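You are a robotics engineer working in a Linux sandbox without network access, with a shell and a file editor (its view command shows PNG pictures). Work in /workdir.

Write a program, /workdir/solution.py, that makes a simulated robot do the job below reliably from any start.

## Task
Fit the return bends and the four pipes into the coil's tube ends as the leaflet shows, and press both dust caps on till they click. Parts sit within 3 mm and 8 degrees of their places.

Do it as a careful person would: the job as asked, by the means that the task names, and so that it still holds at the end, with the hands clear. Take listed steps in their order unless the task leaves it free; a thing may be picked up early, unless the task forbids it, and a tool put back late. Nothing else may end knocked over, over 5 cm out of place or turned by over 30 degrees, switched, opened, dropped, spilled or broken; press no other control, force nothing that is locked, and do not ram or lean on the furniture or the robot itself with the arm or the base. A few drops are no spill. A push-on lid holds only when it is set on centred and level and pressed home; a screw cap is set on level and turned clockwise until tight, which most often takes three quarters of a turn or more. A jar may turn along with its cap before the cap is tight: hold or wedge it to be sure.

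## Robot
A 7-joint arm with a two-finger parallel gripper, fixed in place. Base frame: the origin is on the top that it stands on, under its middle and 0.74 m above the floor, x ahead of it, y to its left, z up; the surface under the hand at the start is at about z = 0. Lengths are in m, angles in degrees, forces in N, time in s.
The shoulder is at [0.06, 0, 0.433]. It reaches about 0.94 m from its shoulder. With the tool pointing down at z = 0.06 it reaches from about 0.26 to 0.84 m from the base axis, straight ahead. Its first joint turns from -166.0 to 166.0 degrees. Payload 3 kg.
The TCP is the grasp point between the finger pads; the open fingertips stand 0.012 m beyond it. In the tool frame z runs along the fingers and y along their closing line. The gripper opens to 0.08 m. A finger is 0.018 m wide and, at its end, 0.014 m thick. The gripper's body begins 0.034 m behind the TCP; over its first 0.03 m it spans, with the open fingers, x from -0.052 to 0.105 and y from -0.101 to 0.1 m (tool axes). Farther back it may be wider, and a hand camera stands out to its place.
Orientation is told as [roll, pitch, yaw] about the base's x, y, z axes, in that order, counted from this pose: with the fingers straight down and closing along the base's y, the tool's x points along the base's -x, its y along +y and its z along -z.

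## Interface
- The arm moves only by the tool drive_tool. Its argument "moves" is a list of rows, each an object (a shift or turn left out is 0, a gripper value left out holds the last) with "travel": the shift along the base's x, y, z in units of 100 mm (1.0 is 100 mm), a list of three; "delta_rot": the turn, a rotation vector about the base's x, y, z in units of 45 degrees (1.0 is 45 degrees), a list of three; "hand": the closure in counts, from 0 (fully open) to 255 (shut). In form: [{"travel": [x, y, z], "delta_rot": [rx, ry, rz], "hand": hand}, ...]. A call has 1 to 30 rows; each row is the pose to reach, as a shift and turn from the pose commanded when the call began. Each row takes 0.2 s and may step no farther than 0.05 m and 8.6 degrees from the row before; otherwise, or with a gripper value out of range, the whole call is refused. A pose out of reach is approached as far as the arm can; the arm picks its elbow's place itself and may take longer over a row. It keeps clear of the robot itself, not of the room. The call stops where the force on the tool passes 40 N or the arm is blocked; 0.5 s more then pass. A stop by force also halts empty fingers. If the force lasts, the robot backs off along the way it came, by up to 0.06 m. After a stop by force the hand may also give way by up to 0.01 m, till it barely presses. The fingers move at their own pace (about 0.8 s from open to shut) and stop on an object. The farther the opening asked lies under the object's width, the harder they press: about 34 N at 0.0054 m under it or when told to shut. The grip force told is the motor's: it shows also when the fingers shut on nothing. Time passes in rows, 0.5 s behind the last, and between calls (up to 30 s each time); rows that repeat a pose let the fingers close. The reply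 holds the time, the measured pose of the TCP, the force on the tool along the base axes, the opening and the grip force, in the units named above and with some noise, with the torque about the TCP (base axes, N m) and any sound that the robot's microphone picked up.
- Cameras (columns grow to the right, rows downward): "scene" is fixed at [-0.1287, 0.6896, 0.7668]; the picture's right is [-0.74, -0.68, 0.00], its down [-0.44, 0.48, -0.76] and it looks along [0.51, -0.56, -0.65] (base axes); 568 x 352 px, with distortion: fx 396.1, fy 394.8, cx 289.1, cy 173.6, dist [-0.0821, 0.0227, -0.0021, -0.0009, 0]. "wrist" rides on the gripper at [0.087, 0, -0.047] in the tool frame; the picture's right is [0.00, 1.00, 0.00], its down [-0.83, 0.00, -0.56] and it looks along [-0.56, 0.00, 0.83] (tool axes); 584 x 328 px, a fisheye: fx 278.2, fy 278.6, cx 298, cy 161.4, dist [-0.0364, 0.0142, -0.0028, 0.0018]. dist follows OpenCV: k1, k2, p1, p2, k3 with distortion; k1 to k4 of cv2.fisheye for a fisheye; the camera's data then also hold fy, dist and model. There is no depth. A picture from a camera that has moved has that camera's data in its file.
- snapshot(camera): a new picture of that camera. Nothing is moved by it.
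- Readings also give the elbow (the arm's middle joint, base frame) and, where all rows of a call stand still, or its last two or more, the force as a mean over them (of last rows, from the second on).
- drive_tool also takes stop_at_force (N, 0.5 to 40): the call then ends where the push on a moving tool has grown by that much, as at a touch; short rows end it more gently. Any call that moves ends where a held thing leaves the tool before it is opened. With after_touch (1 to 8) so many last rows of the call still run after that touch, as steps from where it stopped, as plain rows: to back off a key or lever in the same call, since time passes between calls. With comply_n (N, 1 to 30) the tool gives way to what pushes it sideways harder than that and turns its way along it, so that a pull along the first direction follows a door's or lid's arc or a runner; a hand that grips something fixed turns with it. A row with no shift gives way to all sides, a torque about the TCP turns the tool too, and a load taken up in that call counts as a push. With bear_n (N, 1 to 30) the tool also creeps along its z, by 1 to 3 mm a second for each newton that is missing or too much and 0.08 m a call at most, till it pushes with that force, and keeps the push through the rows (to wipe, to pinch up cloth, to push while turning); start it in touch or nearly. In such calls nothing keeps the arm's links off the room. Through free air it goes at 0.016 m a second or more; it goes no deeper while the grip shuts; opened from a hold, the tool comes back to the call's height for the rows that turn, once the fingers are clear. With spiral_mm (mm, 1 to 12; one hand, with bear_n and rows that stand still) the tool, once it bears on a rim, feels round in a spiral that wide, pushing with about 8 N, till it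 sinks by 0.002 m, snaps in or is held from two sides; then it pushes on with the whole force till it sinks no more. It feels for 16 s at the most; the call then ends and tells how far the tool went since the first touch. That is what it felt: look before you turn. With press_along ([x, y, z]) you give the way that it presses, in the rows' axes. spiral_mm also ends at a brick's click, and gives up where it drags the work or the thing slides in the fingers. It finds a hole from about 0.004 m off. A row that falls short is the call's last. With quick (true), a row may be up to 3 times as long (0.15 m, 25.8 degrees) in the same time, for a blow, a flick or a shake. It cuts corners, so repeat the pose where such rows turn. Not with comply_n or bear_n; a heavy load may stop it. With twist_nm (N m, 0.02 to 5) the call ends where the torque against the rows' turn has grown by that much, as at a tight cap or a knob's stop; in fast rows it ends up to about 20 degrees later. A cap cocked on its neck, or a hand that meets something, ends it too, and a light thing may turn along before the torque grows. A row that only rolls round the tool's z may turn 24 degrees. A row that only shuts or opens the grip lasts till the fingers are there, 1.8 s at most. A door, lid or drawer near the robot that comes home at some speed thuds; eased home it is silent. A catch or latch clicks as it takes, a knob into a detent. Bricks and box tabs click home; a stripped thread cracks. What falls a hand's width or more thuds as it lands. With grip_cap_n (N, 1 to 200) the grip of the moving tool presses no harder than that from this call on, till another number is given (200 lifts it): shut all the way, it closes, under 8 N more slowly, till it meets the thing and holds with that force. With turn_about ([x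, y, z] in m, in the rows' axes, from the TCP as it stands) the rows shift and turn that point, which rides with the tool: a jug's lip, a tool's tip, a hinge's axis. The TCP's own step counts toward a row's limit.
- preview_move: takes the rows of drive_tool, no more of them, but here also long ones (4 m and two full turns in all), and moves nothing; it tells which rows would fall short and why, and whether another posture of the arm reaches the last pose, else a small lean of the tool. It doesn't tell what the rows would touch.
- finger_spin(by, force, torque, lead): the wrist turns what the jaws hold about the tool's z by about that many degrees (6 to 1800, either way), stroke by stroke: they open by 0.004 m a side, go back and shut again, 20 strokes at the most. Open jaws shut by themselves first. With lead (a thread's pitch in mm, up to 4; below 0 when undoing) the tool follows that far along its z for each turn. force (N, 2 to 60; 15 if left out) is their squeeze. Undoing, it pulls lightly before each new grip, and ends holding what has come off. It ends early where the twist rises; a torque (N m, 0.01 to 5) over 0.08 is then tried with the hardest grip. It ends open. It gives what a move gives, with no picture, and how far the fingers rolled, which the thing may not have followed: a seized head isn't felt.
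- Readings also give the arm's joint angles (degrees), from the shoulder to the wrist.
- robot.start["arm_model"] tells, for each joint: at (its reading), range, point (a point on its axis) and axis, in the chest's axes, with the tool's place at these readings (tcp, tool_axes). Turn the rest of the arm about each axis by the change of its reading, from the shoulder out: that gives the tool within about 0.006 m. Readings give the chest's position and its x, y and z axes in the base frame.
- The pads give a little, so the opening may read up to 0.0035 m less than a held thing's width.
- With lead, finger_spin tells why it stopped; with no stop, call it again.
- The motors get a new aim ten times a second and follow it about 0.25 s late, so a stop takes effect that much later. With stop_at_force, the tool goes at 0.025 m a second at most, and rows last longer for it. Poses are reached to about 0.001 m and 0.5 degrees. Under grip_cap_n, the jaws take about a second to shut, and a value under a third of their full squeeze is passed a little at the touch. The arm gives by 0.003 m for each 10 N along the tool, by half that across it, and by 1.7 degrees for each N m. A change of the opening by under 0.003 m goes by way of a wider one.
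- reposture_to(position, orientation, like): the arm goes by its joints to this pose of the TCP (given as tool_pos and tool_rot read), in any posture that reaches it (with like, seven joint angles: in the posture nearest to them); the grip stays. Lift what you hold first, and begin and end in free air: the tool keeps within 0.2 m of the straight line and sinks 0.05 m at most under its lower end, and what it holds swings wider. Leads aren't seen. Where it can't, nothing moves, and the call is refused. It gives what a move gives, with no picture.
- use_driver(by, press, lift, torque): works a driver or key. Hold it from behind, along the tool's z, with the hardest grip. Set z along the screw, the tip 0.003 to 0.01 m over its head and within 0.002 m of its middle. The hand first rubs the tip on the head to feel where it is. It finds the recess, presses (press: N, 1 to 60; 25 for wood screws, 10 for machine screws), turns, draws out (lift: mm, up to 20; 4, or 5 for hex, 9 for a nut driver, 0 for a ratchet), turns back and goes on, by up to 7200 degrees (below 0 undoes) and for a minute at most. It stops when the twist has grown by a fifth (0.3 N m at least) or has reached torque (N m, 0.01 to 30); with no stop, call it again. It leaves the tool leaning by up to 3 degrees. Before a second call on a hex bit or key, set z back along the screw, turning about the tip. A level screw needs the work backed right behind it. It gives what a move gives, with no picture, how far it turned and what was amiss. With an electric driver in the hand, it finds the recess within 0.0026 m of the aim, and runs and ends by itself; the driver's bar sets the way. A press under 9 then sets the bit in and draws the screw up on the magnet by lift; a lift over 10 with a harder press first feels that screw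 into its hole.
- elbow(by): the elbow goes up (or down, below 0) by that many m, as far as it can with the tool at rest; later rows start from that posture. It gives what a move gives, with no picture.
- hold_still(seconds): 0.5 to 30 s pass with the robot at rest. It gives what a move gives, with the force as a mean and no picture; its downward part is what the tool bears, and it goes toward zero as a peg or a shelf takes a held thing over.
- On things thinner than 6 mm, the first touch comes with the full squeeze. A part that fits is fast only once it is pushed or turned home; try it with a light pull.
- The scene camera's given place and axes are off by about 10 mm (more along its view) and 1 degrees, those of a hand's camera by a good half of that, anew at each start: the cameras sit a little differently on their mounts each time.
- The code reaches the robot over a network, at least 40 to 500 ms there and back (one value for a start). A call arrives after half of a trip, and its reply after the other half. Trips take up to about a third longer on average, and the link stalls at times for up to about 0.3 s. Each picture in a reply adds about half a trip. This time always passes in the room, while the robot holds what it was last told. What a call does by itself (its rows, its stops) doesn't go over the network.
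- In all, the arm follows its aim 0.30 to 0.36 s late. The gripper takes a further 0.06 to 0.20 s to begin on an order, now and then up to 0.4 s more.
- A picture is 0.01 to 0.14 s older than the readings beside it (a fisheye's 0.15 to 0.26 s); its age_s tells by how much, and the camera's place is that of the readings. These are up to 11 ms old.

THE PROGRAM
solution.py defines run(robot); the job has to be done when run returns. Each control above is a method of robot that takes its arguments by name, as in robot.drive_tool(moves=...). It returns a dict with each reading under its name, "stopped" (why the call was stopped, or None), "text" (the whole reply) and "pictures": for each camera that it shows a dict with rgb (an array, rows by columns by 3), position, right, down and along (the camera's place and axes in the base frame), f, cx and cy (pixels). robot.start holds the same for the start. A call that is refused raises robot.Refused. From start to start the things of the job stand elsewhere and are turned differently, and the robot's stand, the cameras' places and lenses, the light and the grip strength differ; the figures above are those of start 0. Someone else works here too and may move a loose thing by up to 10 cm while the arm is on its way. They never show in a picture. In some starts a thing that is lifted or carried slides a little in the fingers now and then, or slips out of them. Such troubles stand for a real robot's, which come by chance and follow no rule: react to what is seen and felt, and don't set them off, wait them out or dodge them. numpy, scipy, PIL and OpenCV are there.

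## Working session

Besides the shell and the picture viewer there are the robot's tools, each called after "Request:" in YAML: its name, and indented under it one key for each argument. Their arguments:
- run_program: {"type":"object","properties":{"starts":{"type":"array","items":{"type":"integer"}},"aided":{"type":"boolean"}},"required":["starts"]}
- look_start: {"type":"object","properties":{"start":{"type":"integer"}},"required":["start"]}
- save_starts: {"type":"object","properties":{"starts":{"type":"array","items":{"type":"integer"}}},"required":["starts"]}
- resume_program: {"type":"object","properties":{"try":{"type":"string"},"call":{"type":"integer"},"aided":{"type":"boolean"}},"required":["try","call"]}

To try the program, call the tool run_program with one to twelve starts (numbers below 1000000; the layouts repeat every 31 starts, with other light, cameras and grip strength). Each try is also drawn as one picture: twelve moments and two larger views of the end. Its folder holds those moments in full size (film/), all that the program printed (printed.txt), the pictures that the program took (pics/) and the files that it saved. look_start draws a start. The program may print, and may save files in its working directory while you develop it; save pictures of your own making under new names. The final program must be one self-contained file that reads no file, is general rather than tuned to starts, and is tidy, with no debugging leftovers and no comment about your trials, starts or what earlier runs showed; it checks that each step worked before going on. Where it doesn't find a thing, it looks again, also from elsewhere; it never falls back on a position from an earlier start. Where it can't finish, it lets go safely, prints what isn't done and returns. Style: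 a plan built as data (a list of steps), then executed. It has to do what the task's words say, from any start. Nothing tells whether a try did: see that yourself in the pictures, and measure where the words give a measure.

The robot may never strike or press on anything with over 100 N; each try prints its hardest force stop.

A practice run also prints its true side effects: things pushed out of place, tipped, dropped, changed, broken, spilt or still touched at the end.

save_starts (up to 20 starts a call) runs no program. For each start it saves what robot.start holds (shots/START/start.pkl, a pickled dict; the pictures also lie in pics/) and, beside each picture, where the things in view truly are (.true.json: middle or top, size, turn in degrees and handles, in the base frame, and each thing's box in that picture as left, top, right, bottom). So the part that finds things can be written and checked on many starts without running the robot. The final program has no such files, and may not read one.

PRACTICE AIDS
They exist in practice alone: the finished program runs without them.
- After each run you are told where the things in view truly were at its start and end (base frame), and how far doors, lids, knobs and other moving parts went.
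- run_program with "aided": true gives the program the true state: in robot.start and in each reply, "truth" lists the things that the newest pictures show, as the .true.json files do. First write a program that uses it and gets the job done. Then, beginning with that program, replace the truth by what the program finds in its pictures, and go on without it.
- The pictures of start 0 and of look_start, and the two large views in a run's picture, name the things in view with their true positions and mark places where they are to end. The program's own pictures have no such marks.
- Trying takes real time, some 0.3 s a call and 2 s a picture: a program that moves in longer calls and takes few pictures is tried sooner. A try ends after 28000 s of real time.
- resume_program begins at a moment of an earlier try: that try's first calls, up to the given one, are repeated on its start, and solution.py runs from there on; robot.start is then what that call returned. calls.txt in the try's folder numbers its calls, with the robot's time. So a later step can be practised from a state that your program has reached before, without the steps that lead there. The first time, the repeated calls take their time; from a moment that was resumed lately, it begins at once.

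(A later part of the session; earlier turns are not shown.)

```bash
cd /workdir && cat src/a_geom.py src/b_model.py src/c_kin.py
```

```text
"""Pipes a coil: ten return bends, four pipes and two dust caps, in the leaflet's order."""
from dataclasses import dataclass, field

import cv2
import numpy as np
from scipy import ndimage
from scipy.optimize import least_squares
from scipy.sparse.csgraph import dijkstra
from scipy.spatial.transform import Rotation

# ---------------------------------------------------------------- poses

X, Y, Z = np.eye(3)
DOWN = np.diag([-1.0, 1.0, -1.0])


def dot(a, b):
    return np.einsum("...i,...i", a, b)


def length(v):
    return np.sqrt(dot(v, v))


def unit(v):
    return v / (length(v)[..., None] + 1e-12)


def turn(axis, degrees):
    return Rotation.from_rotvec(np.multiply.outer(np.radians(degrees), axis)).as_matrix()


def pose(position=(0, 0, 0), axes=np.eye(3)):
    """A 4x4 pose, or a stack of them."""
    position, axes = np.asarray(position, float), np.asarray(axes, float)
    T = np.zeros(np.broadcast_shapes(position.shape[:-1], axes.shape[:-2]) + (4, 4))
    T[..., :3, :3], T[..., :3, 3], T[..., 3, 3] = axes, position, 1
    return T


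def inv(T):
    return np.linalg.inv(T)


def apply(T, points):
    points = np.asarray(points, float)
    if points.ndim == 1:
        return T[..., :3, :3] @ points + T[..., :3, 3]
    return points @ np.swapaxes(T[..., :3, :3], -1, -2) + T[..., None, :3, 3]


def shifted(T, shift):
    return pose(shift) @ T


def nudged(T, change):
    """T moved in its own axes by a shift and a rotation vector."""
    return T @ pose(change[..., :3], Rotation.from_rotvec(change[..., 3:]).as_matrix())


def rotvec(A, B):
    """The turn from pose A to pose B about the base axes, in degrees."""
    return Rotation.from_matrix(B[..., :3, :3] @ np.swapaxes(A[..., :3, :3], -1, -2)).as_rotvec(degrees=True)


def apart(A, B):
    return length(A[..., :3, 3] - B[..., :3, 3]), length(rotvec(A, B))


def between(A, B, shares):
    shares = np.asarray(shares, float)[:, None]
    spin = Rotation.from_rotvec(shares * rotvec(A, B), degrees=True).as_matrix()
    return pose(A[:3, 3] + shares * (B[:3, 3] - A[:3, 3]), spin @ A[:3, :3])


def angle(a, b):
    return np.degrees(np.arccos(np.clip(dot(unit(a), unit(b)), -1, 1)))


def heading(v):
    return np.degrees(np.arctan2(v[..., 1], v[..., 0]))


def grid(*axes):
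    return np.stack(np.meshgrid(*axes, indexing="ij"), -1).reshape(-1, len(axes))


def shortfall(value, least, ample):
    """0 where the value is ample, rising to 1 at the least allowed, and infinite below that."""
    return np.where(value >= least, np.clip((ample - value) / (ample - least), 0, 1) ** 2, np.inf)


# ---------------------------------------------------------------- the coil and its parts
# The bench frame lies on the bench under the coil's middle: x towards the cards, y to the left.

PITCH, ROW_SPACING = 0.03175, 0.0275
RIM_Z, SEAT_Z, CAP_SEAT_Z = 0.0736, 0.062, 0.116
FRONT, BACK = -0.5, 0.5
RACK_Z, STAND_FOOT_Z = 0.012, 0.006
CARD_SLOPE, CARD_TOP, WALL_X = 1.96, 0.27, 0.4
PAD_Z = 0.003  # the middle of the finger pads, along the tool's z


def both_sides(low, high):
    return [(low, high), ((low[0], -high[1], low[2]), (high[0], -low[1], high[2]))]


BRACKETS = both_sides((-0.029, 0.203, 0), (0.029, 0.218, 0.026))
STANDS = both_sides((0.03, 0.362, 0), (0.12, 0.398, 0.016))
FIXTURES = ([((-0.051, -0.227, 0), (0.051, 0.227, 0.008)), ((-0.03, -0.203, 0), (0.03, 0.203, 0.056))]
            + BRACKETS + STANDS + both_sides((-0.04, 0.263, 0), (0.16, 0.325, RACK_Z)))


def tube(row, column, z=RIM_Z):
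    return np.array([row * ROW_SPACING, (column - 5.5 - row / 2) * PITCH, z])


def ring(radius, z, flats=0):
    a = np.radians(np.arange(0, 360, 15))
    if flats:
        radius = radius / np.cos(a % (2 * np.pi / flats) - np.pi / flats)
    return np.c_[radius * np.cos(a), radius * np.sin(a), np.full(len(a), z)] / 1000


def loft(rings):
    """Convex pieces between successive rings."""
    return np.array([np.r_[a, b] for a, b in zip(rings, rings[1:]) if np.abs(a.mean(0) - b.mean(0)).max() > 1e-5])


def lathe(*profile):
    return loft([ring(*point) for point in profile])


def arch(degrees):
    return pose(0.022 * Z, turn(Y, -degrees)) @ pose(PITCH / 2 * X)


@dataclass(eq=False)
class Grasp:
    tool: np.ndarray  # the tool's pose in the part's frame
    width: float
    cost: float
    aligns: bool = False  # the closing fingers turn a standing part into line
    inserts: bool = True


def grasps(spot, yaws, tilts, depths, width, cost=0.0, **traits):
    """Grasps that close across a spot, lean about their closing line and hold it at some depth of the pads."""
    return [Grasp(pose(spot, turn(Z, yaw) @ turn(Y, tilt) @ DOWN) @ pose(-depth * Z), width,
                  cost + min(abs(tilt), 60) / 45 + (abs(depth - PAD_Z) / 0.006) ** 2, **traits)
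            for yaw in yaws for tilt in tilts for depth in depths]


@dataclass(eq=False)
class Kind:
    name: str
    count: int
    pieces: np.ndarray  # its shape as convex pieces, the foot at the origin
    balls: np.ndarray  # its shape as balls: x, y, z, radius
    symmetry: int  # a turn about its z by this many degrees changes nothing
    rests: list  # its stable poses on a level top, from upright to the most awkward
    grasps: list

    @property
    def middle(self):
        return np.average(self.balls[:, :3], 0, self.balls[:, 3] ** 2)


TUBES = np.array([tube(row, column) for row in (FRONT, BACK) for column in range(12)])
TUBE_END = lathe((6.05, -17.5), (6.4, -12), (6.5, -3.6), (8.7, -0.3), (8.7, 0))
LEG = lathe((6, 0), (6, 11), (6, 22))
BEND = Kind(
    "return bend", 10,
    np.r_[LEG + PITCH / 2 * X, LEG - PITCH / 2 * X, loft([apply(arch(a), ring(6, 0)) for a in range(0, 181, 15)])],
    np.array([(side * PITCH / 2, 0, z, 0.006) for side in (1, -1) for z in (0.005, 0.011, 0.017)]
             + [(*arch(a)[:3, 3], 0.006) for a in np.linspace(0, 180, 9)]),
    180, [pose(), pose((0, 0.022, 0.006), turn(X, 90))],
    grasps((0, 0, 0.0235), (90, 270), range(-40, 41, 10), [PAD_Z, 0.007], 0.0438)
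    + grasps((0, 0, 0.021), (90, 270), range(-80, 81, 5), [0.008, 0.0105], 0.0438)
    + grasps((0, 0, 0.0375), (0, 180), range(-45, 46, 15), [PAD_Z, 0.007], 0.012, 0.4, aligns=True)
    + [grasp for side in (1, -1) for grasp in grasps((side * PITCH / 2, 0, 0.012), (90, 270), range(-135, 136, 15),
                                                     [0.008, 0.0105], 0.012, 2.0, inserts=False)]
    + grasps((0, 0, 0.016), (90, 270), (-135, -120, -105, -90, 90, 105, 120, 135), [0.008, 0.0105], 0.0438,
             inserts=False))
OUTLET = Kind(
    "outlet pipe", 2,
    lathe((6, 0), (6, 15), (6, 30), (6, 45), (8, 45, 6), (8, 53, 6), (7.5, 53), (7.5, 65), (6, 67)),
    np.array([(0, 0, z, 0.006 if z < 0.047 else 0.0075) for z in np.linspace(0.005, 0.061, 10)]),
    60, [pose(), pose((0, 0.035, 0.006), turn(X, 87.5))],
    grasps((0, 0, 0.049), range(0, 360, 60), range(-45, 46, 15), [PAD_Z], 0.016)
    + grasps((0, 0, 0.031), range(30, 360, 60), (-90, -65, -55, -45, 45, 55, 65, 90), [0.007, 0.0095], 0.012, 1.0))
INLET = Kind(
    "thin inlet pipe", 2,
    lathe((6, 0), (6, 13), (6, 26), (6, 40), (2.3, 50), (2.3, 62), (2.3, 73), (1.3, 76)),
    np.array([(0, 0, z, 0.006) for z in np.linspace(0.005, 0.039, 7)]
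             + [(0, 0, z, 0.0025) for z in np.linspace(0.048, 0.074, 6)]),
    30, [pose(), pose((0, 0.03, 0.006), turn(X, 90))],
    grasps((0, 0, 0.04), range(0, 360, 30), (-15, 0, 15), [0.004], 0.012)
    + grasps((0, 0, 0.036), range(0, 360, 30), (-45, -30, 30, 45), [PAD_Z], 0.012)
    + grasps((0, 0, 0.031), (90, 270), (-90, -65, -55, -45, 45, 55, 65, 90), [0.008, 0.0105], 0.012, 1.0))
CAP = Kind(
    "dust cap", 2, lathe((10.6, 0), (10.6, 15.6)),
    np.array([(*point, 0.005) for z in (4.5, 11.1) for point in ring(6, z)[::3]]),
    30, [pose(), pose((0, 0.008, 0.0106), turn(X, 90)), pose(0.0156 * Z, turn(X, 180))],
    grasps((0, 0, 0.012), range(0, 360, 30), range(-45, 46, 15), [PAD_Z, 0.006], 0.021)
    + grasps((0, 0, 0.009), (90, 270), (-90, -75, -65, -55, -45, 45, 55, 65, 75, 90), [0.006], 0.021, 0.5)
    + grasps((0, 0, 0.007), range(0, 360, 30), (-155, -135, 135, 155, 180), [0.008], 0.021, inserts=False))
KINDS = [BEND, OUTLET, INLET, CAP]
STAND_HOLES = [(kind, (x, y, STAND_FOOT_Z)) for kind, x in ((INLET, 0.05), (OUTLET, 0.1)) for y in (-0.38, 0.38)]


@dataclass(eq=False)
class Place:
    name: str
    kind: Kind
    pose: np.ndarray  # in the bench frame


@dataclass(eq=False)
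class Part:
    kind: Kind
    pose: np.ndarray  # in the base frame
    place: Place = None  # where it has been fitted

    @property
    def middle(self):
        return apply(self.pose, self.kind.middle)

    @property
    def pieces(self):
        return apply(self.pose, self.kind.pieces)


# ---------------------------------------------------------------- the arm's geometry

SHOULDER = np.array([0.06, 0.0, 0.433])
UPPER_ARM, FOREARM, ELBOW_CRANK, WRIST_CRANK, WRIST_TO_TCP = 0.316, 0.384, 0.0825, 0.088, 0.207
LINKS = [pose(a * X, turn(X, alpha)) @ pose(d * Z)
         for a, d, alpha in [(0, 0, 0), (0, 0, -90), (0, UPPER_ARM, 90), (ELBOW_CRANK, 0, 90),
                             (-ELBOW_CRANK, FOREARM, -90), (0, 0, 90), (WRIST_CRANK, 0, 90)]]
# A link's angle is SIGN * the joint's reading + ZERO.
SIGN = np.array([1, 1, 1, -1, 1, -1, 1])
ZERO = np.array([0, 0, 0, 0, 0, 180, 180])
LOW, HIGH = np.array([(-164, 164), (-99, 99), (-164, 164), (6, 174), (-164, 164), (-33, 179), (-209, 119)], float).T
# Balls that fill the forearm, the wrist and the hand: (link, x, y, z, radius).
BALLS = np.array(
    [(3, 0, 0, z, 0.06) for z in (-0.05, 0.05)] + [(3, -0.0825, 0.08, 0, 0.06)]
    + [(4, 0, 0, -0.23, 0.06), (4, 0, 0.05, -0.17, 0.045), (4, 0, 0.075, -0.12, 0.035),
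       (4, 0, 0.085, -0.07, 0.035), (4, 0, 0.08, 0, 0.05), (4, 0, 0.035, 0, 0.05)]
    + [(5, 0, 0, 0, 0.05), (5, 0.045, 0, 0, 0.05), (5, 0.088, 0.038, 0, 0.047)]
    + [(6, 0, 0, z, 0.046) for z in (0, 0.035, 0.075)] + [(6, 0, -0.062, 0.085, 0.028), (6, 0, 0.07, 0.095, 0.02)]
    + [(6, 0, y, z, 0.025) for y in np.linspace(-0.08, 0.08, 7) for z in (0.125, 0.153)]
    + [(6, 0.09, 0, 0.148, 0.022), (6, 0.06, 0, 0.13, 0.014), (6, -0.038, 0, 0.14, 0.022)])
PEDESTAL = ((-0.2, -0.14, 0), (0.152, 0.212, 0.1))
# The robot's foot, trunk and camera pole: (one end, other end, radius).
TRUNK = [((0.06, 0, 0.11), (0.06, 0, 0.16), 0.078), ((0.06, 0, 0.16), (0.06, 0, 0.433), 0.062),
         ((0.0, 0, 0.13), (-0.02, 0, 0.13), 0.085), ((-0.16, 0.16, 0), (-0.16, 0.16, 1.5), 0.028)]


def link_poses(q):
    spin = np.radians(SIGN * q + ZERO)[:, :, None]
    cos, sin, T, poses = np.cos(spin), np.sin(spin), np.tile(pose(SHOULDER), (len(q), 1, 1)), []
    for k, link in enumerate(LINKS):
        T = (T.reshape(-1, 4) @ link).reshape(-1, 4, 4)
        x, y = T[:, :, 0].copy(), T[:, :, 1].copy()
        T[:, :, 0], T[:, :, 1] = x * cos[:, k] + y * sin[:, k], y * cos[:, k] - x * sin[:, k]
        poses.append(T)
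    return poses


def tool_pose(q):
    return link_poses(np.atleast_2d(q))[-1] @ pose(WRIST_TO_TCP * Z)


def postures(T, swings):
    """The four joint sets (NaN where there is none) that reach T, for each swing of the wrist round the tool."""
    a, d3, d5 = ELBOW_CRANK, UPPER_ARM, FOREARM
    t7 = np.radians(swings - heading(-apply(inv(T), SHOULDER)))[:, None]
    x6 = T[..., :3, 0] * np.cos(t7) - T[..., :3, 1] * np.sin(t7)
    y6 = np.broadcast_to(-T[..., :3, 2], x6.shape)
    z6 = np.cross(x6, y6)
    reach = T[..., :3, 3] + WRIST_TO_TCP * y6 - WRIST_CRANK * x6 - SHOULDER
    along, across = d3 * d5 - a * a, a * (d3 + d5)
    rx, ry = dot(reach, x6), dot(reach, y6)
    with np.errstate(invalid="ignore"):
        cosine = (dot(reach, reach) - 2 * a * a - d3 ** 2 - d5 ** 2) / (2 * np.hypot(along, across))
        t4 = -np.arctan2(across, along) - np.arccos(cosine)
        c4, s4 = np.cos(t4)[:, None], np.sin(t4)[:, None]
        vx, vy = a * c4 + d3 * s4 - a, d5 - a * s4 + d3 * c4
        spread = np.arccos(vy[:, 0] / np.hypot(rx, ry))
    found = []
    for t6 in (np.arctan2(rx, ry) + spread, np.arctan2(rx, ry) - spread):
        y4 = x6 * np.sin(t6)[:, None] + y6 * np.cos(t6)[:, None]
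        x4 = (reach - vy * y4) / vx
        z4 = np.cross(x4, y4)
        t5 = np.arctan2(dot(z6, x4), dot(z6, z4))
        x3, z3 = x4 * c4 - y4 * s4, x4 * s4 + y4 * c4
        t1, t2 = np.arctan2(z3[:, 1], z3[:, 0]), np.arccos(np.clip(z3[:, 2], -1, 1))
        t3 = np.arctan2(-z4[:, 2], -x3[:, 2])
        found += [np.c_[t1, t2, t3, t4, t5, t6, t7], np.c_[t1 + np.pi, -t2, t3 + np.pi, t4, t5, t6, t7]]
    middle = (LOW + HIGH) / 2
    return ((np.degrees(np.stack(found, 1)) - ZERO) * SIGN - middle + 180) % 360 - 180 + middle


def follow(q, T):
    """The postures that q become when the tool moves a short way to T with the least joint motion."""
    for _ in range(3):
        links = np.stack(link_poses(q), 1)
        tool = links[:, -1] @ pose(WRIST_TO_TCP * Z)
        axes = links[:, :, :3, 2]
        rates = np.concatenate([np.cross(axes, tool[:, None, :3, 3] - links[:, :, :3, 3]), axes], 2)
        spin = np.cross(tool[:, :3, :3], T[None, :3, :3], axis=1).sum(2) / 2
        error = np.c_[T[:3, 3] - tool[:, :3, 3], spin][:, :, None]
        q = q + np.degrees(rates @ np.linalg.solve(rates.swapaxes(1, 2) @ rates + 1e-5 * np.eye(6), error))[:, :, 0]
    return q, np.abs(error).max((1, 2)) < 0.002


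def box_distance(points, low, high):
    outside = np.maximum(np.subtract(low, points), points - np.asarray(high))
    return length(np.maximum(outside, 0))


def rod_distance(points, a, b):
    way, offset = np.subtract(b, a), points - np.asarray(a)
    return length(offset - np.clip(dot(offset, way) / dot(way, way), 0, 1)[..., None] * way)


def arm_balls(q):
    """Where the balls are in the postures q, and their least distance from the rest of the robot."""
    links = link_poses(q)
    balls = np.concatenate([apply(links[k], BALLS[BALLS[:, 0] == k, 1:4]) for k in range(3, 7)], 1)
    gaps = [box_distance(balls, *PEDESTAL)] + [rod_distance(balls, a, b) - r for a, b, r in TRUNK]
    for link, a, b, r, first in [(1, (0, 0, -0.07), (0, 0, 0.07), 0.062, 4), (0, (0, 0, -0.13), (0, -0.06, 0), 0.062, 4),
                                 (1, (0, 0, 0.06), (0, -0.15, 0), 0.062, 5), (2, (0, 0, -0.2), (0, 0, -0.06), 0.06, 5),
                                 (4, (0, 0, -0.3), (0, 0, -0.22), 0.06, 6), (4, (0, 0.05, -0.18), (0, 0.085, -0.08), 0.032, 6)]:
        gap = rod_distance(balls, apply(links[link], a)[:, None], apply(links[link], b)[:, None]) - r
        gaps.append(np.where(BALLS[:, 0] >= first, gap, 1))
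    return balls, (np.min(gaps, 0) - BALLS[:, 4]).min(1)


def joint_room(q):
    return np.minimum(q - LOW, HIGH - q).min(-1)


def shell(low, high, spacing):
    """Points all over a box's faces."""
    points = grid(*[np.linspace(a, b, int(np.ceil((b - a) / spacing)) + 1) for a, b in zip(low, high)])
    return points[((points == low) | (points == high)).any(1)]


# The hand in the tool frame. FINGER is the left one, shut.
CAMERA_MOUNT = pose((0.087, 0, -0.047), turn(Y, -34.2) @ turn(Z, 90))
FINGER = shell((-0.009, 0, -0.036), (0.009, 0.014, 0.012), 0.0036)
FINGER[:, 0] *= np.interp(FINGER[:, 2], (-0.024, -0.005), (1.17, 1))
FINGER[:, 1] *= np.interp(FINGER[:, 2], (-0.024, -0.005), (1.85, 1))
BODY = np.r_[shell((-0.02, -0.101, -0.1), (0.02, 0.101, -0.036), 0.011),
             shell((-0.053, -0.017, -0.08), (-0.02, 0.017, -0.042), 0.011),
             apply(CAMERA_MOUNT, shell((-0.015, -0.015, -0.03), (0.015, 0.015, 0.001), 0.008)),
             apply(pose((0.02, 0, -0.095), turn(Y, -24)), shell((0, -0.008, -0.008), (0.075, 0.008, 0.008), 0.011)),
             shell((-0.028, -0.088, -0.145), (0.028, -0.04, -0.1), 0.016),
             shell((-0.008, 0.04, -0.125), (0.008, 0.1, -0.1), 0.016),
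             np.concatenate([ring(46, z) for z in range(-170, -99, 14)])]


def finger_points(gap):
    left = FINGER + np.multiply.outer(gap, Y / 2)[..., None, :]
    return np.concatenate([left, left * (1, -1, 1)], -2)


def hand_boxes(gap):
    boxes = [((-0.022, -0.103, -0.1), (0.022, 0.103, -0.033))]
    for thick, start, end in ((0.0155, -0.007, 0.0125), (0.022, -0.016, -0.005), (0.028, -0.036, -0.013)):
        boxes += both_sides((-0.0105, gap / 2 + 0.001, start), (0.0105, gap / 2 + thick, end))
    return boxes


def load_points(gap, held=None):
    """Points of the fingers and of the part that they hold."""
    return np.r_[finger_points(gap)[::5], held.pieces.reshape(-1, 3)[::5] if held else np.zeros((0, 3))]
```

```bash
cd /workdir && cat src/d_room.py src/f_arm.py src/g_look.py
```

```text
# ---------------------------------------------------------------- room to move

MAP_CORNER, MAP_SIZE = np.array([-0.55, -0.8]), (1000, 1600)  # maps of the bench have 1 mm cells
MARGINS = np.array([0, 1, 2, 3, 5, 8, 13, 20])  # mm
SWINGS = np.r_[-180:-14:7.5, -10, -6, -3, -1, 0, 1, 3, 6, 10, 15:180:7.5]


def corners(low, high):
    return grid(*zip(low, high))


@dataclass(eq=False)
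class Bench:
    frame: np.ndarray
    card_foot: np.ndarray = field(default_factory=lambda: np.full(MAP_SIZE[1], 0.15))  # x for each map column
    bare: np.ndarray = field(default_factory=lambda: np.zeros((0, 3)))  # points well inside the bench top

    def local(self, points):
        return apply(inv(self.frame), points)

    def cells(self, points):
        local = self.local(points)
        rows, columns = [np.clip(np.rint((local[..., k] - MAP_CORNER[k]) * 1000).astype(int), 0, MAP_SIZE[k] - 1)
                         for k in (0, 1)]
        return rows, columns, local[..., 2]

    def heights(self, solids):
        """A map of the heights, in 0.1 mm, of the cards, the fixtures and further convex solids."""
        x, y = [MAP_CORNER[k] + np.arange(MAP_SIZE[k], dtype=np.float32) / 1000 for k in (0, 1)]
        cards = (np.clip((x[:, None] - self.card_foot) * CARD_SLOPE, 0, CARD_TOP) * 1e4).astype(np.int16)
        cards[(x[:, None] > WALL_X) | ((x[:, None] > WALL_X - 0.08) & (np.abs(y) > 0.6))] = 15000
        solids = [corners(*box) for box in FIXTURES] + [self.local(s) for s in [corners(*PEDESTAL), *solids]]
        tops = np.zeros(MAP_SIZE, np.int16)
        for solid in sorted(solids, key=lambda s: s[:, 2].max()):
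            hull = cv2.convexHull(np.int32((solid[:, :2] - MAP_CORNER)[:, ::-1] * 16000))
            cv2.fillConvexPoly(tops, hull, int(solid[:, 2].max() * 1e4), shift=4)
        return np.maximum(tops, cards)


@dataclass(eq=False)
class Stop:
    """A pose of the tool that is reached straight down from a posture in free air."""
    tool: np.ndarray
    gap: float
    cost: float
    hover: np.ndarray = None


class Room:
    """Clearances of the hand and the arm among the fixtures and the given parts."""

    def __init__(self, bench, parts):
        self.bench = bench
        self.heights = bench.heights([piece for part in parts for piece in part.pieces])
        grown, layers = np.where(self.heights > 0, self.heights, np.int16(-1000)), []
        for mm in range(MARGINS[-1] + 1):
            if mm in MARGINS:
                layers.append(grown + np.int16(10 * mm))
            grown = cv2.dilate(grown, cv2.getStructuringElement((cv2.MORPH_CROSS, cv2.MORPH_RECT)[mm % 2], (3, 3)))
        self.layers = layers

    def height(self, points):
        return self.heights[self.bench.cells(points)[:2]] / 1e4

    def clearance(self, points):
        """For each set of points: its distance from the things on the bench (negative: it hits), and its height."""
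        rows, columns, z = self.bench.cells(points)
        gaps = np.full(len(points), MARGINS[-1] / 1000)
        sets, lowest = np.broadcast_to(np.arange(len(points))[:, None], z.shape), z.min(1)
        for layer, mm in zip(self.layers[::-1], [*MARGINS[-2::-1], -1]):
            within = z * 1e4 < layer[rows, columns]
            rows, columns, z, sets = rows[within], columns[within], z[within], sets[within]
            gaps[sets] = mm / 1000
        return gaps, lowest

    def body_cost(self, tools):
        gap, height = self.clearance(apply(tools, BODY))
        return 2.5 * shortfall(np.minimum(gap, height), 0.003, 0.016)

    def finger_cost(self, tools, gaps):
        gap, height = self.clearance(apply(tools, finger_points(gaps)))
        return 2.5 * shortfall(gap, 0, 0.004) + 0.5 * shortfall(height, 0.0005, 0.002)

    def hand_gap(self, tools, load):
        return np.minimum(*self.clearance(apply(tools, np.r_[BODY, load])))

    def arm_gaps(self, q):
        """The arm's distance from the robot itself, and that of its forearm and wrist from the room."""
        balls, own = arm_balls(q)
        arm = BALLS[:, 0] < 6
        p = self.bench.local(balls[:, arm])
        card = ((self.bench.card_foot.min() - p[..., 0]) * CARD_SLOPE + p[..., 2]) / np.hypot(CARD_SLOPE, 1)
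        boxes = [((-0.03, -0.2, 0), (0.03, 0.2, 0.14))] + both_sides((0.04, 0.37, 0), (0.11, 0.39, 0.085))
        boxes += both_sides((WALL_X - 0.08, 0.6, 0), (WALL_X, 0.9, 2))
        gaps = [p[..., 2] - 0.03, WALL_X - p[..., 0], np.maximum(card, p[..., 2] - CARD_TOP)]
        return own, (np.min(gaps + [box_distance(p, *box) for box in boxes], 0) - BALLS[arm, 4]).min(1)

    def strain(self, q):
        """How awkward each posture is."""
        own, room = self.arm_gaps(q)
        elbow_room = np.minimum(2.5 * (HIGH[3] - q[:, 3]), (q[:, 3] - 30) / 2)
        other_room = np.delete(np.minimum(q - LOW, HIGH - q), 3, 1).min(1)
        return (3 * shortfall(np.minimum(elbow_room, other_room), 2, 16) + 5 * shortfall(own, 0.012, 0.06)
                + 3 * shortfall(room, 0.01, 0.05) + 0.25 * (q[:, 2] / 90) ** 2 + 0.4 * (q[:, 4] / 90) ** 2)

    def approach(self, tool, load, near):
        """The cost of the best way straight down to a pose, and the posture in which that way begins."""
        lifts = np.arange(0.06, 0.19, 0.02)
        gaps = self.hand_gap(shifted(tool, np.outer(lifts, Z)), load)
        lift = lifts[np.argmax(gaps - 0.06 * lifts)]
        q = postures(tool, SWINGS).reshape(-1, 7)
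        q = q[joint_room(q) > 0.8]
        cost = np.zeros(len(q))
        for height in np.linspace(0, lift, int(lift / 0.035) + 2):
            if not len(q):
                return np.inf, None
            higher, reached = follow(q, shifted(tool, height * Z)) if height else (q, True)
            cost = np.maximum(cost, self.strain(higher) + shortfall(-np.abs(higher - q).max(1), -30, -10))
            keep = reached & np.isfinite(cost)
            q, cost = higher[keep], cost[keep]
        if not len(q):
            return np.inf, None
        cost = cost + np.abs(q - near).max(1) / 500
        return cost.min(), q[cost.argmin()]

    def route(self, start, goal, load, rng):
        """Postures through which straight joint moves lead from start to goal, or None."""
        def gaps(q):
            return np.c_[(*self.arm_gaps(q), self.hand_gap(shifted(tool_pose(q), -0.01 * Z), load))]

        ample = np.array([0.045, 0.03, 0.02])
        ends = np.array([start, goal])
        at_ends = gaps(ends) - 0.002

        def free(q):
            away = np.abs(q[:, None] - ends).max(2)[:, :, None]
            return (gaps(q) >= np.minimum((at_ends + np.maximum(away - 4, 0) * 0.0006).min(1), ample)).all(1)

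        def passable(a, b):
            return free(np.linspace(a, b, int(np.abs((b - a) / (2, 2, 2, 2, 4, 4, 6)).max()) + 2)).all()

        if passable(start, goal):
            return [goal]
        for spread in (8, 20, 45):
            shares = rng.choice([0, 0, 0.25, 0.5, 0.75, 1, 1], (120, 1))
            nodes = start + shares * (goal - start) + rng.normal(0, spread, (120, 7))
            nodes[:, 3] -= spread
            nodes = np.clip(nodes, LOW + 4, HIGH - 4)
            nodes = np.r_[ends, nodes[free(nodes) & (nodes[:, 3] > 40)][:50]]
            lengths = length(nodes[:, None] - nodes) + 40
            lengths[0, 1] = lengths[1, 0] = 0
            checked = set()
            for _ in range(150):
                onward, path = dijkstra(lengths, indices=1, return_predecessors=True)[1], [0]
                while onward[path[-1]] >= 0:
                    path.append(onward[path[-1]])
                if path[-1] != 1:
                    break
                for a, b in zip(path, path[1:]):
                    if (a, b) not in checked and not passable(nodes[a], nodes[b]):
                        lengths[a, b] = lengths[b, a] = 0
                        break
                    checked.add((a, b))
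                else:
                    return list(nodes[path[1:]])
        return None

    def viewpoints(self, targets, distance, load, rng, tries=1500):
        """Easy postures in which the wrist camera looks at one of the targets from about that far."""
        cameras = (turn(Z, rng.uniform(0, 360, tries)) @ turn(X, 50 * np.sqrt(rng.uniform(0, 1, tries)))
                   @ turn(Z, rng.uniform(0, 360, tries)))
        eyes = rng.choice(targets, tries) - cameras[:, :, 2] * distance * rng.uniform(0.85, 1.2, (tries, 1))
        q = postures(pose(eyes, cameras @ turn(X, -6)) @ inv(CAMERA_MOUNT), rng.normal(0, 25, tries)).reshape(-1, 7)
        q = q[joint_room(q) > 4]
        q = q[(self.strain(q) < 0.6) & (angle(tool_pose(q)[:, :3, 2], -Z) < 50)][:300]
        return q[self.hand_gap(shifted(tool_pose(q), -0.03 * Z), load) >= 0.02]


# ---------------------------------------------------------------- moving


class Setback(Exception):
    """Something did not go as planned, but may be tried again."""


class Arm:
    """The robot's controls in absolute poses."""

    def __init__(self, robot):
        self.robot, self.sounds = robot, []
        self.note(robot.start)
        self.aim = self.tool

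    def note(self, reply):
        spin = Rotation.from_euler("xyz", reply["tool_rot"], degrees=True).as_matrix()
        self.tool, self.q = pose(reply["tool_pos"], spin @ DOWN), np.array(reply["joint angles"])
        self.gap, self.force = reply["finger_gap"], np.array(reply.get("mean force", reply["contact_force"]))
        if reply.get("heard"):
            self.sounds.append(str(reply["heard"]))

    def arrive(self, reply, aim):
        """Notes a move's reply. Tells whether the move ran to its end."""
        self.note(reply)
        whole = not reply["stopped"] and "out of reach" not in reply["text"]
        self.aim = aim if whole else self.tool
        return whole

    def rows(self, goal, step=0.015, rest=0):
        shift, spin = apart(self.aim, goal)
        count = min(int(max(shift / step, spin / 6)) + 1, 30 - rest)
        poses = between(self.aim, goal, np.minimum(np.arange(1, count + rest + 1) / count, 1))
        return [{"travel": (10 * (T[:3, 3] - self.aim[:3, 3])).tolist(),
                 "delta_rot": (rotvec(self.aim, T) / 45).tolist()} for T in poses]

    def reaches(self, goal):
        return "would fall short" not in self.robot.preview_move(moves=self.rows(goal))

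    def line(self, goal, step=0.015, rest=0, **options):
        return self.arrive(self.robot.drive_tool(moves=self.rows(goal, step, rest), **options), goal)

    def correct(self, goal):
        """Takes up what the arm has fallen short of a pose in free air."""
        for _ in range(2):
            shift, spin = apart(self.tool, goal)
            if shift > 0.0006 or spin > 0.6:
                self.line(goal @ inv(self.tool) @ self.aim, rest=1, stop_at_force=8)

    def swing(self, q):
        goal = tool_pose(q)[0]
        angles = Rotation.from_matrix(goal[:3, :3] @ DOWN).as_euler("xyz", degrees=True)
        try:
            reply = self.robot.reposture_to(position=goal[:3, 3].tolist(), orientation=angles.tolist(), like=q.tolist())
        except self.robot.Refused:
            return False
        return self.arrive(reply, goal)

    def grip(self, gap):
        counts = int(round(255 * (1 - np.clip(gap / 0.08, 0, 1))))
        self.arrive(self.robot.drive_tool(moves=[{"hand": counts}] * 2), self.aim)

    def wait(self, seconds=0.5):
        self.note(self.robot.hold_still(seconds=seconds))

    def picture(self):
        return self.robot.snapshot(camera="wrist")["pictures"]["wrist"]


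def hops(start, goal):
    """A straight joint move, cut up until the tool stays near a straight line in each piece."""
    path = tool_pose(np.linspace(start, goal, 13))[:, :3, 3]
    sag = min(path[0, 2], path[-1, 2]) - path[:, 2].min()
    if sag < 0.03 and length(path - np.linspace(path[0], path[-1], 13)).max() < 0.13:
        return [goal]
    return hops(start, (start + goal) / 2) + hops((start + goal) / 2, goal)


# ---------------------------------------------------------------- finding the things

WORK_AREA = np.array([(-0.32, -0.66), (0.3, 0.66)])  # in the bench frame


class Scout:
    """Moves the arm about and keeps track of where the things are."""

    def __init__(self, robot):
        self.arm, self.camera, self.rng = Arm(robot), Camera(), np.random.default_rng(0)
        self.parts, self.views = [], []
        self.held = None  # the part in the fingers, posed in the tool frame

    @property
    def bench(self):
        return self.camera.bench

    def others(self, part):
        return [other for other in self.parts if other is not part]

    def missing(self):
        return [kind for kind in KINDS if sum(part.kind is kind for part in self.parts) < kind.count]

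    def load(self):
        return load_points(self.arm.gap, self.held)

    def look(self, settled=False):
        if not settled:
            self.arm.wait()
        self.views = self.views[-29:] + [View(self.camera, self.arm.picture(), self.arm.tool, self.arm.gap)]
        return self.views[-1]

    def travel(self, goal):
        room = Room(self.bench, self.parts)
        for _ in range(4):
            route = room.route(self.arm.q, goal, self.load(), self.rng) or []
            if route and all(self.arm.swing(q) for a, b in zip([self.arm.q] + route, route) for q in hops(a, b)):
                return
            if self.held and self.arm.gap < 0.003:
                raise Setback(f"the {self.held.kind.name} slipped out of the fingers")
            outward = unit((self.arm.tool[:3, 3] - SHOULDER) * (1, 1, 0))
            self.arm.line(shifted(self.arm.tool, 0.03 * Z + 0.005 * outward), stop_at_force=10)
        raise Setback("the arm found no way")

    def find_coil(self):
        """Looks round from above the cards until the pattern of tube ends shows."""
        self.arm.line(shifted(self.arm.tool, max(0.34 - self.arm.tool[2, 3], 0) * Z), 0.03)
        side, best = np.sign(self.arm.q[0]) or 1, (0.4, None, None)
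        for count, bearing in enumerate(side * np.array([45, 0, -45, -90, -20, 20, 90])):
            for radius in (0.42,) if count < 3 else (0.36, 0.5):
                tool = pose(SHOULDER * (1, 1, 0), turn(Z, bearing)) @ pose((radius, 0, 0.34), turn(Y, 25) @ DOWN)
                q = postures(tool, np.zeros(1))[0]
                if self.arm.swing(q[np.nanargmin(np.abs(q[:, 2]) + np.abs(q[:, 4]))]):
                    view = self.look()
                    best = max(best, (*spot_coil(view), view), key=lambda found: found[0])
            if count >= 2 and best[0] > 0.6:
                break
        if best[1] is None:
            raise Setback("the coil is not in view")
        self.camera.bench = Bench(best[1])
        calibrate(self.camera, [best[2]], (4, 2))

    def measure_coil(self):
        """Looks at the coil with the hand turned in many ways; that gives both its pose and the camera's mount."""
        room, first, chosen = Room(self.bench, self.pipes_in_stands()), len(self.views), []
        for y, distance in ((-0.1, 0.26), (0.1, 0.26), (-0.13, 0.17), (0.13, 0.17), (-0.05, 0.17), (0.05, 0.17)):
            q = room.viewpoints(apply(self.bench.frame, [(0, y, RIM_Z)]), distance, self.load(), self.rng)
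            if len(q):
                novelty = np.min([apart(tool_pose(q), tool_pose(other))[1] for other in [self.arm.q] + chosen], 0)
                chosen.append(q[novelty.argmax()])
        for q in chosen:
            self.travel(q)
            self.look()
            if len(self.views) <= first + 3:
                calibrate(self.camera, self.views, (10, 6, 3))
        if calibrate(self.camera, self.views[first:], (4, 2, 2)) < 0.4:
            raise Setback("the coil's tube ends do not match the pictures")

    def pipes_in_stands(self):
        return [Part(kind, self.bench.frame @ pose(hole)) for kind, hole in STAND_HOLES]

    def tour(self, spots, distance, most, views=()):
        """Takes up to that many pictures, so that each of the spots has been seen from several sides."""
        def insight(tool):
            rays = apply(tool, self.camera.mount[:3, 3]) - spots
            weight = self.views[-1].sees(spots, tool) * np.clip(2.6 - length(rays) / distance * 1.4, 0, 1)
            weight = weight * np.clip((70 - angle(rays, Z)) / 20, 0, 1)
            return weight[:, None, None] * (np.eye(3) - unit(rays)[:, :, None] * unit(rays)[:, None])

        def doubt(known):
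            return np.mean(np.linalg.det(known + 0.3 * np.eye(3)) ** -0.5, -1)

        q = Room(self.bench, self.parts).viewpoints(spots, distance, self.load(), self.rng)
        offers = np.array([insight(tool) for tool in tool_pose(q)])
        known, chosen = sum((insight(view.tool) for view in views), np.zeros((len(spots), 3, 3))), []
        while len(chosen) < min(most, len(q)):
            chosen.append(np.argmin(doubt(known + offers)))
            known, offers[chosen[-1]] = known + offers[chosen[-1]], 0
        views = list(views)
        while chosen:
            chosen.sort(key=lambda k: -length(q[k] - self.arm.q))
            self.travel(q[chosen.pop()])
            views.append(self.look())
        return views

    def open_space(self, spacing, heights, around=None, radius=None):
        """A lattice of points at these heights over the bench and the fixtures, or its part around a point."""
        room = Room(self.bench, [])
        points = apply(self.bench.frame, grid(*[np.arange(*span, spacing) for span in WORK_AREA.T], [0]))
        if around is not None:
            points = points[length((points - around)[:, :2]) < radius]
        points = points[self.bench.local(points)[:, 0] < self.bench.card_foot[self.bench.cells(points)[1]] + 0.02]
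        floor = room.height(points)
        return (points[:, None] + (floor[:, None] + heights)[..., None] * Z).reshape(-1, 3)

    def take_stock(self, views, around=None, radius=None):
        """Brings the list of loose parts up to date with the views."""
        for part in [part for part in self.parts if not part.place]:
            good = best_views(views, apply(part.pose, part.kind.balls[:, :3]))
            if len(good) >= 2 and (around is None or length((part.middle - around)[:2]) < radius + 0.1):
                if (refine(part, good, self.others(part), LOOSE / 10, reaches=(2,))[1] or 0) < 0.5:
                    self.parts.remove(part)
        voxels = self.open_space(0.004, np.arange(0.004, 0.07, 0.004), around, radius)
        for _ in range(2):
            count = len(self.parts)
            for cloud in clouds(views, self.parts, voxels)[:20] if self.missing() else []:
                part = identify(cloud, views, self.missing(), self.parts)
                if part and all(length(part.middle - other.middle) > 0.008 for other in self.parts):
                    self.parts.append(part)
            if len(self.parts) == count:
                break

    def survey(self):
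        """Looks over the whole bench, and again from elsewhere while parts are missing."""
        views = [] if self.parts else self.views
        self.parts = self.parts or self.pipes_in_stands()
        for most in (8, 5, 5):
            views = self.tour(self.open_space(0.03, [0.01]), 0.33, most, views)
            map_bench(self.bench, views)
            self.take_stock(views)
            if not self.missing():
                return

    def search(self, around, radius):
        """Looks closely at the surroundings of a point."""
        views = []
        for most in (3, 2):
            views = self.tour(self.open_space(radius / 6, [0.012], around, radius), 0.17 + radius / 2, most, views)
            self.take_stock(views, around, radius + 0.04)
            if not self.missing():
                return
```

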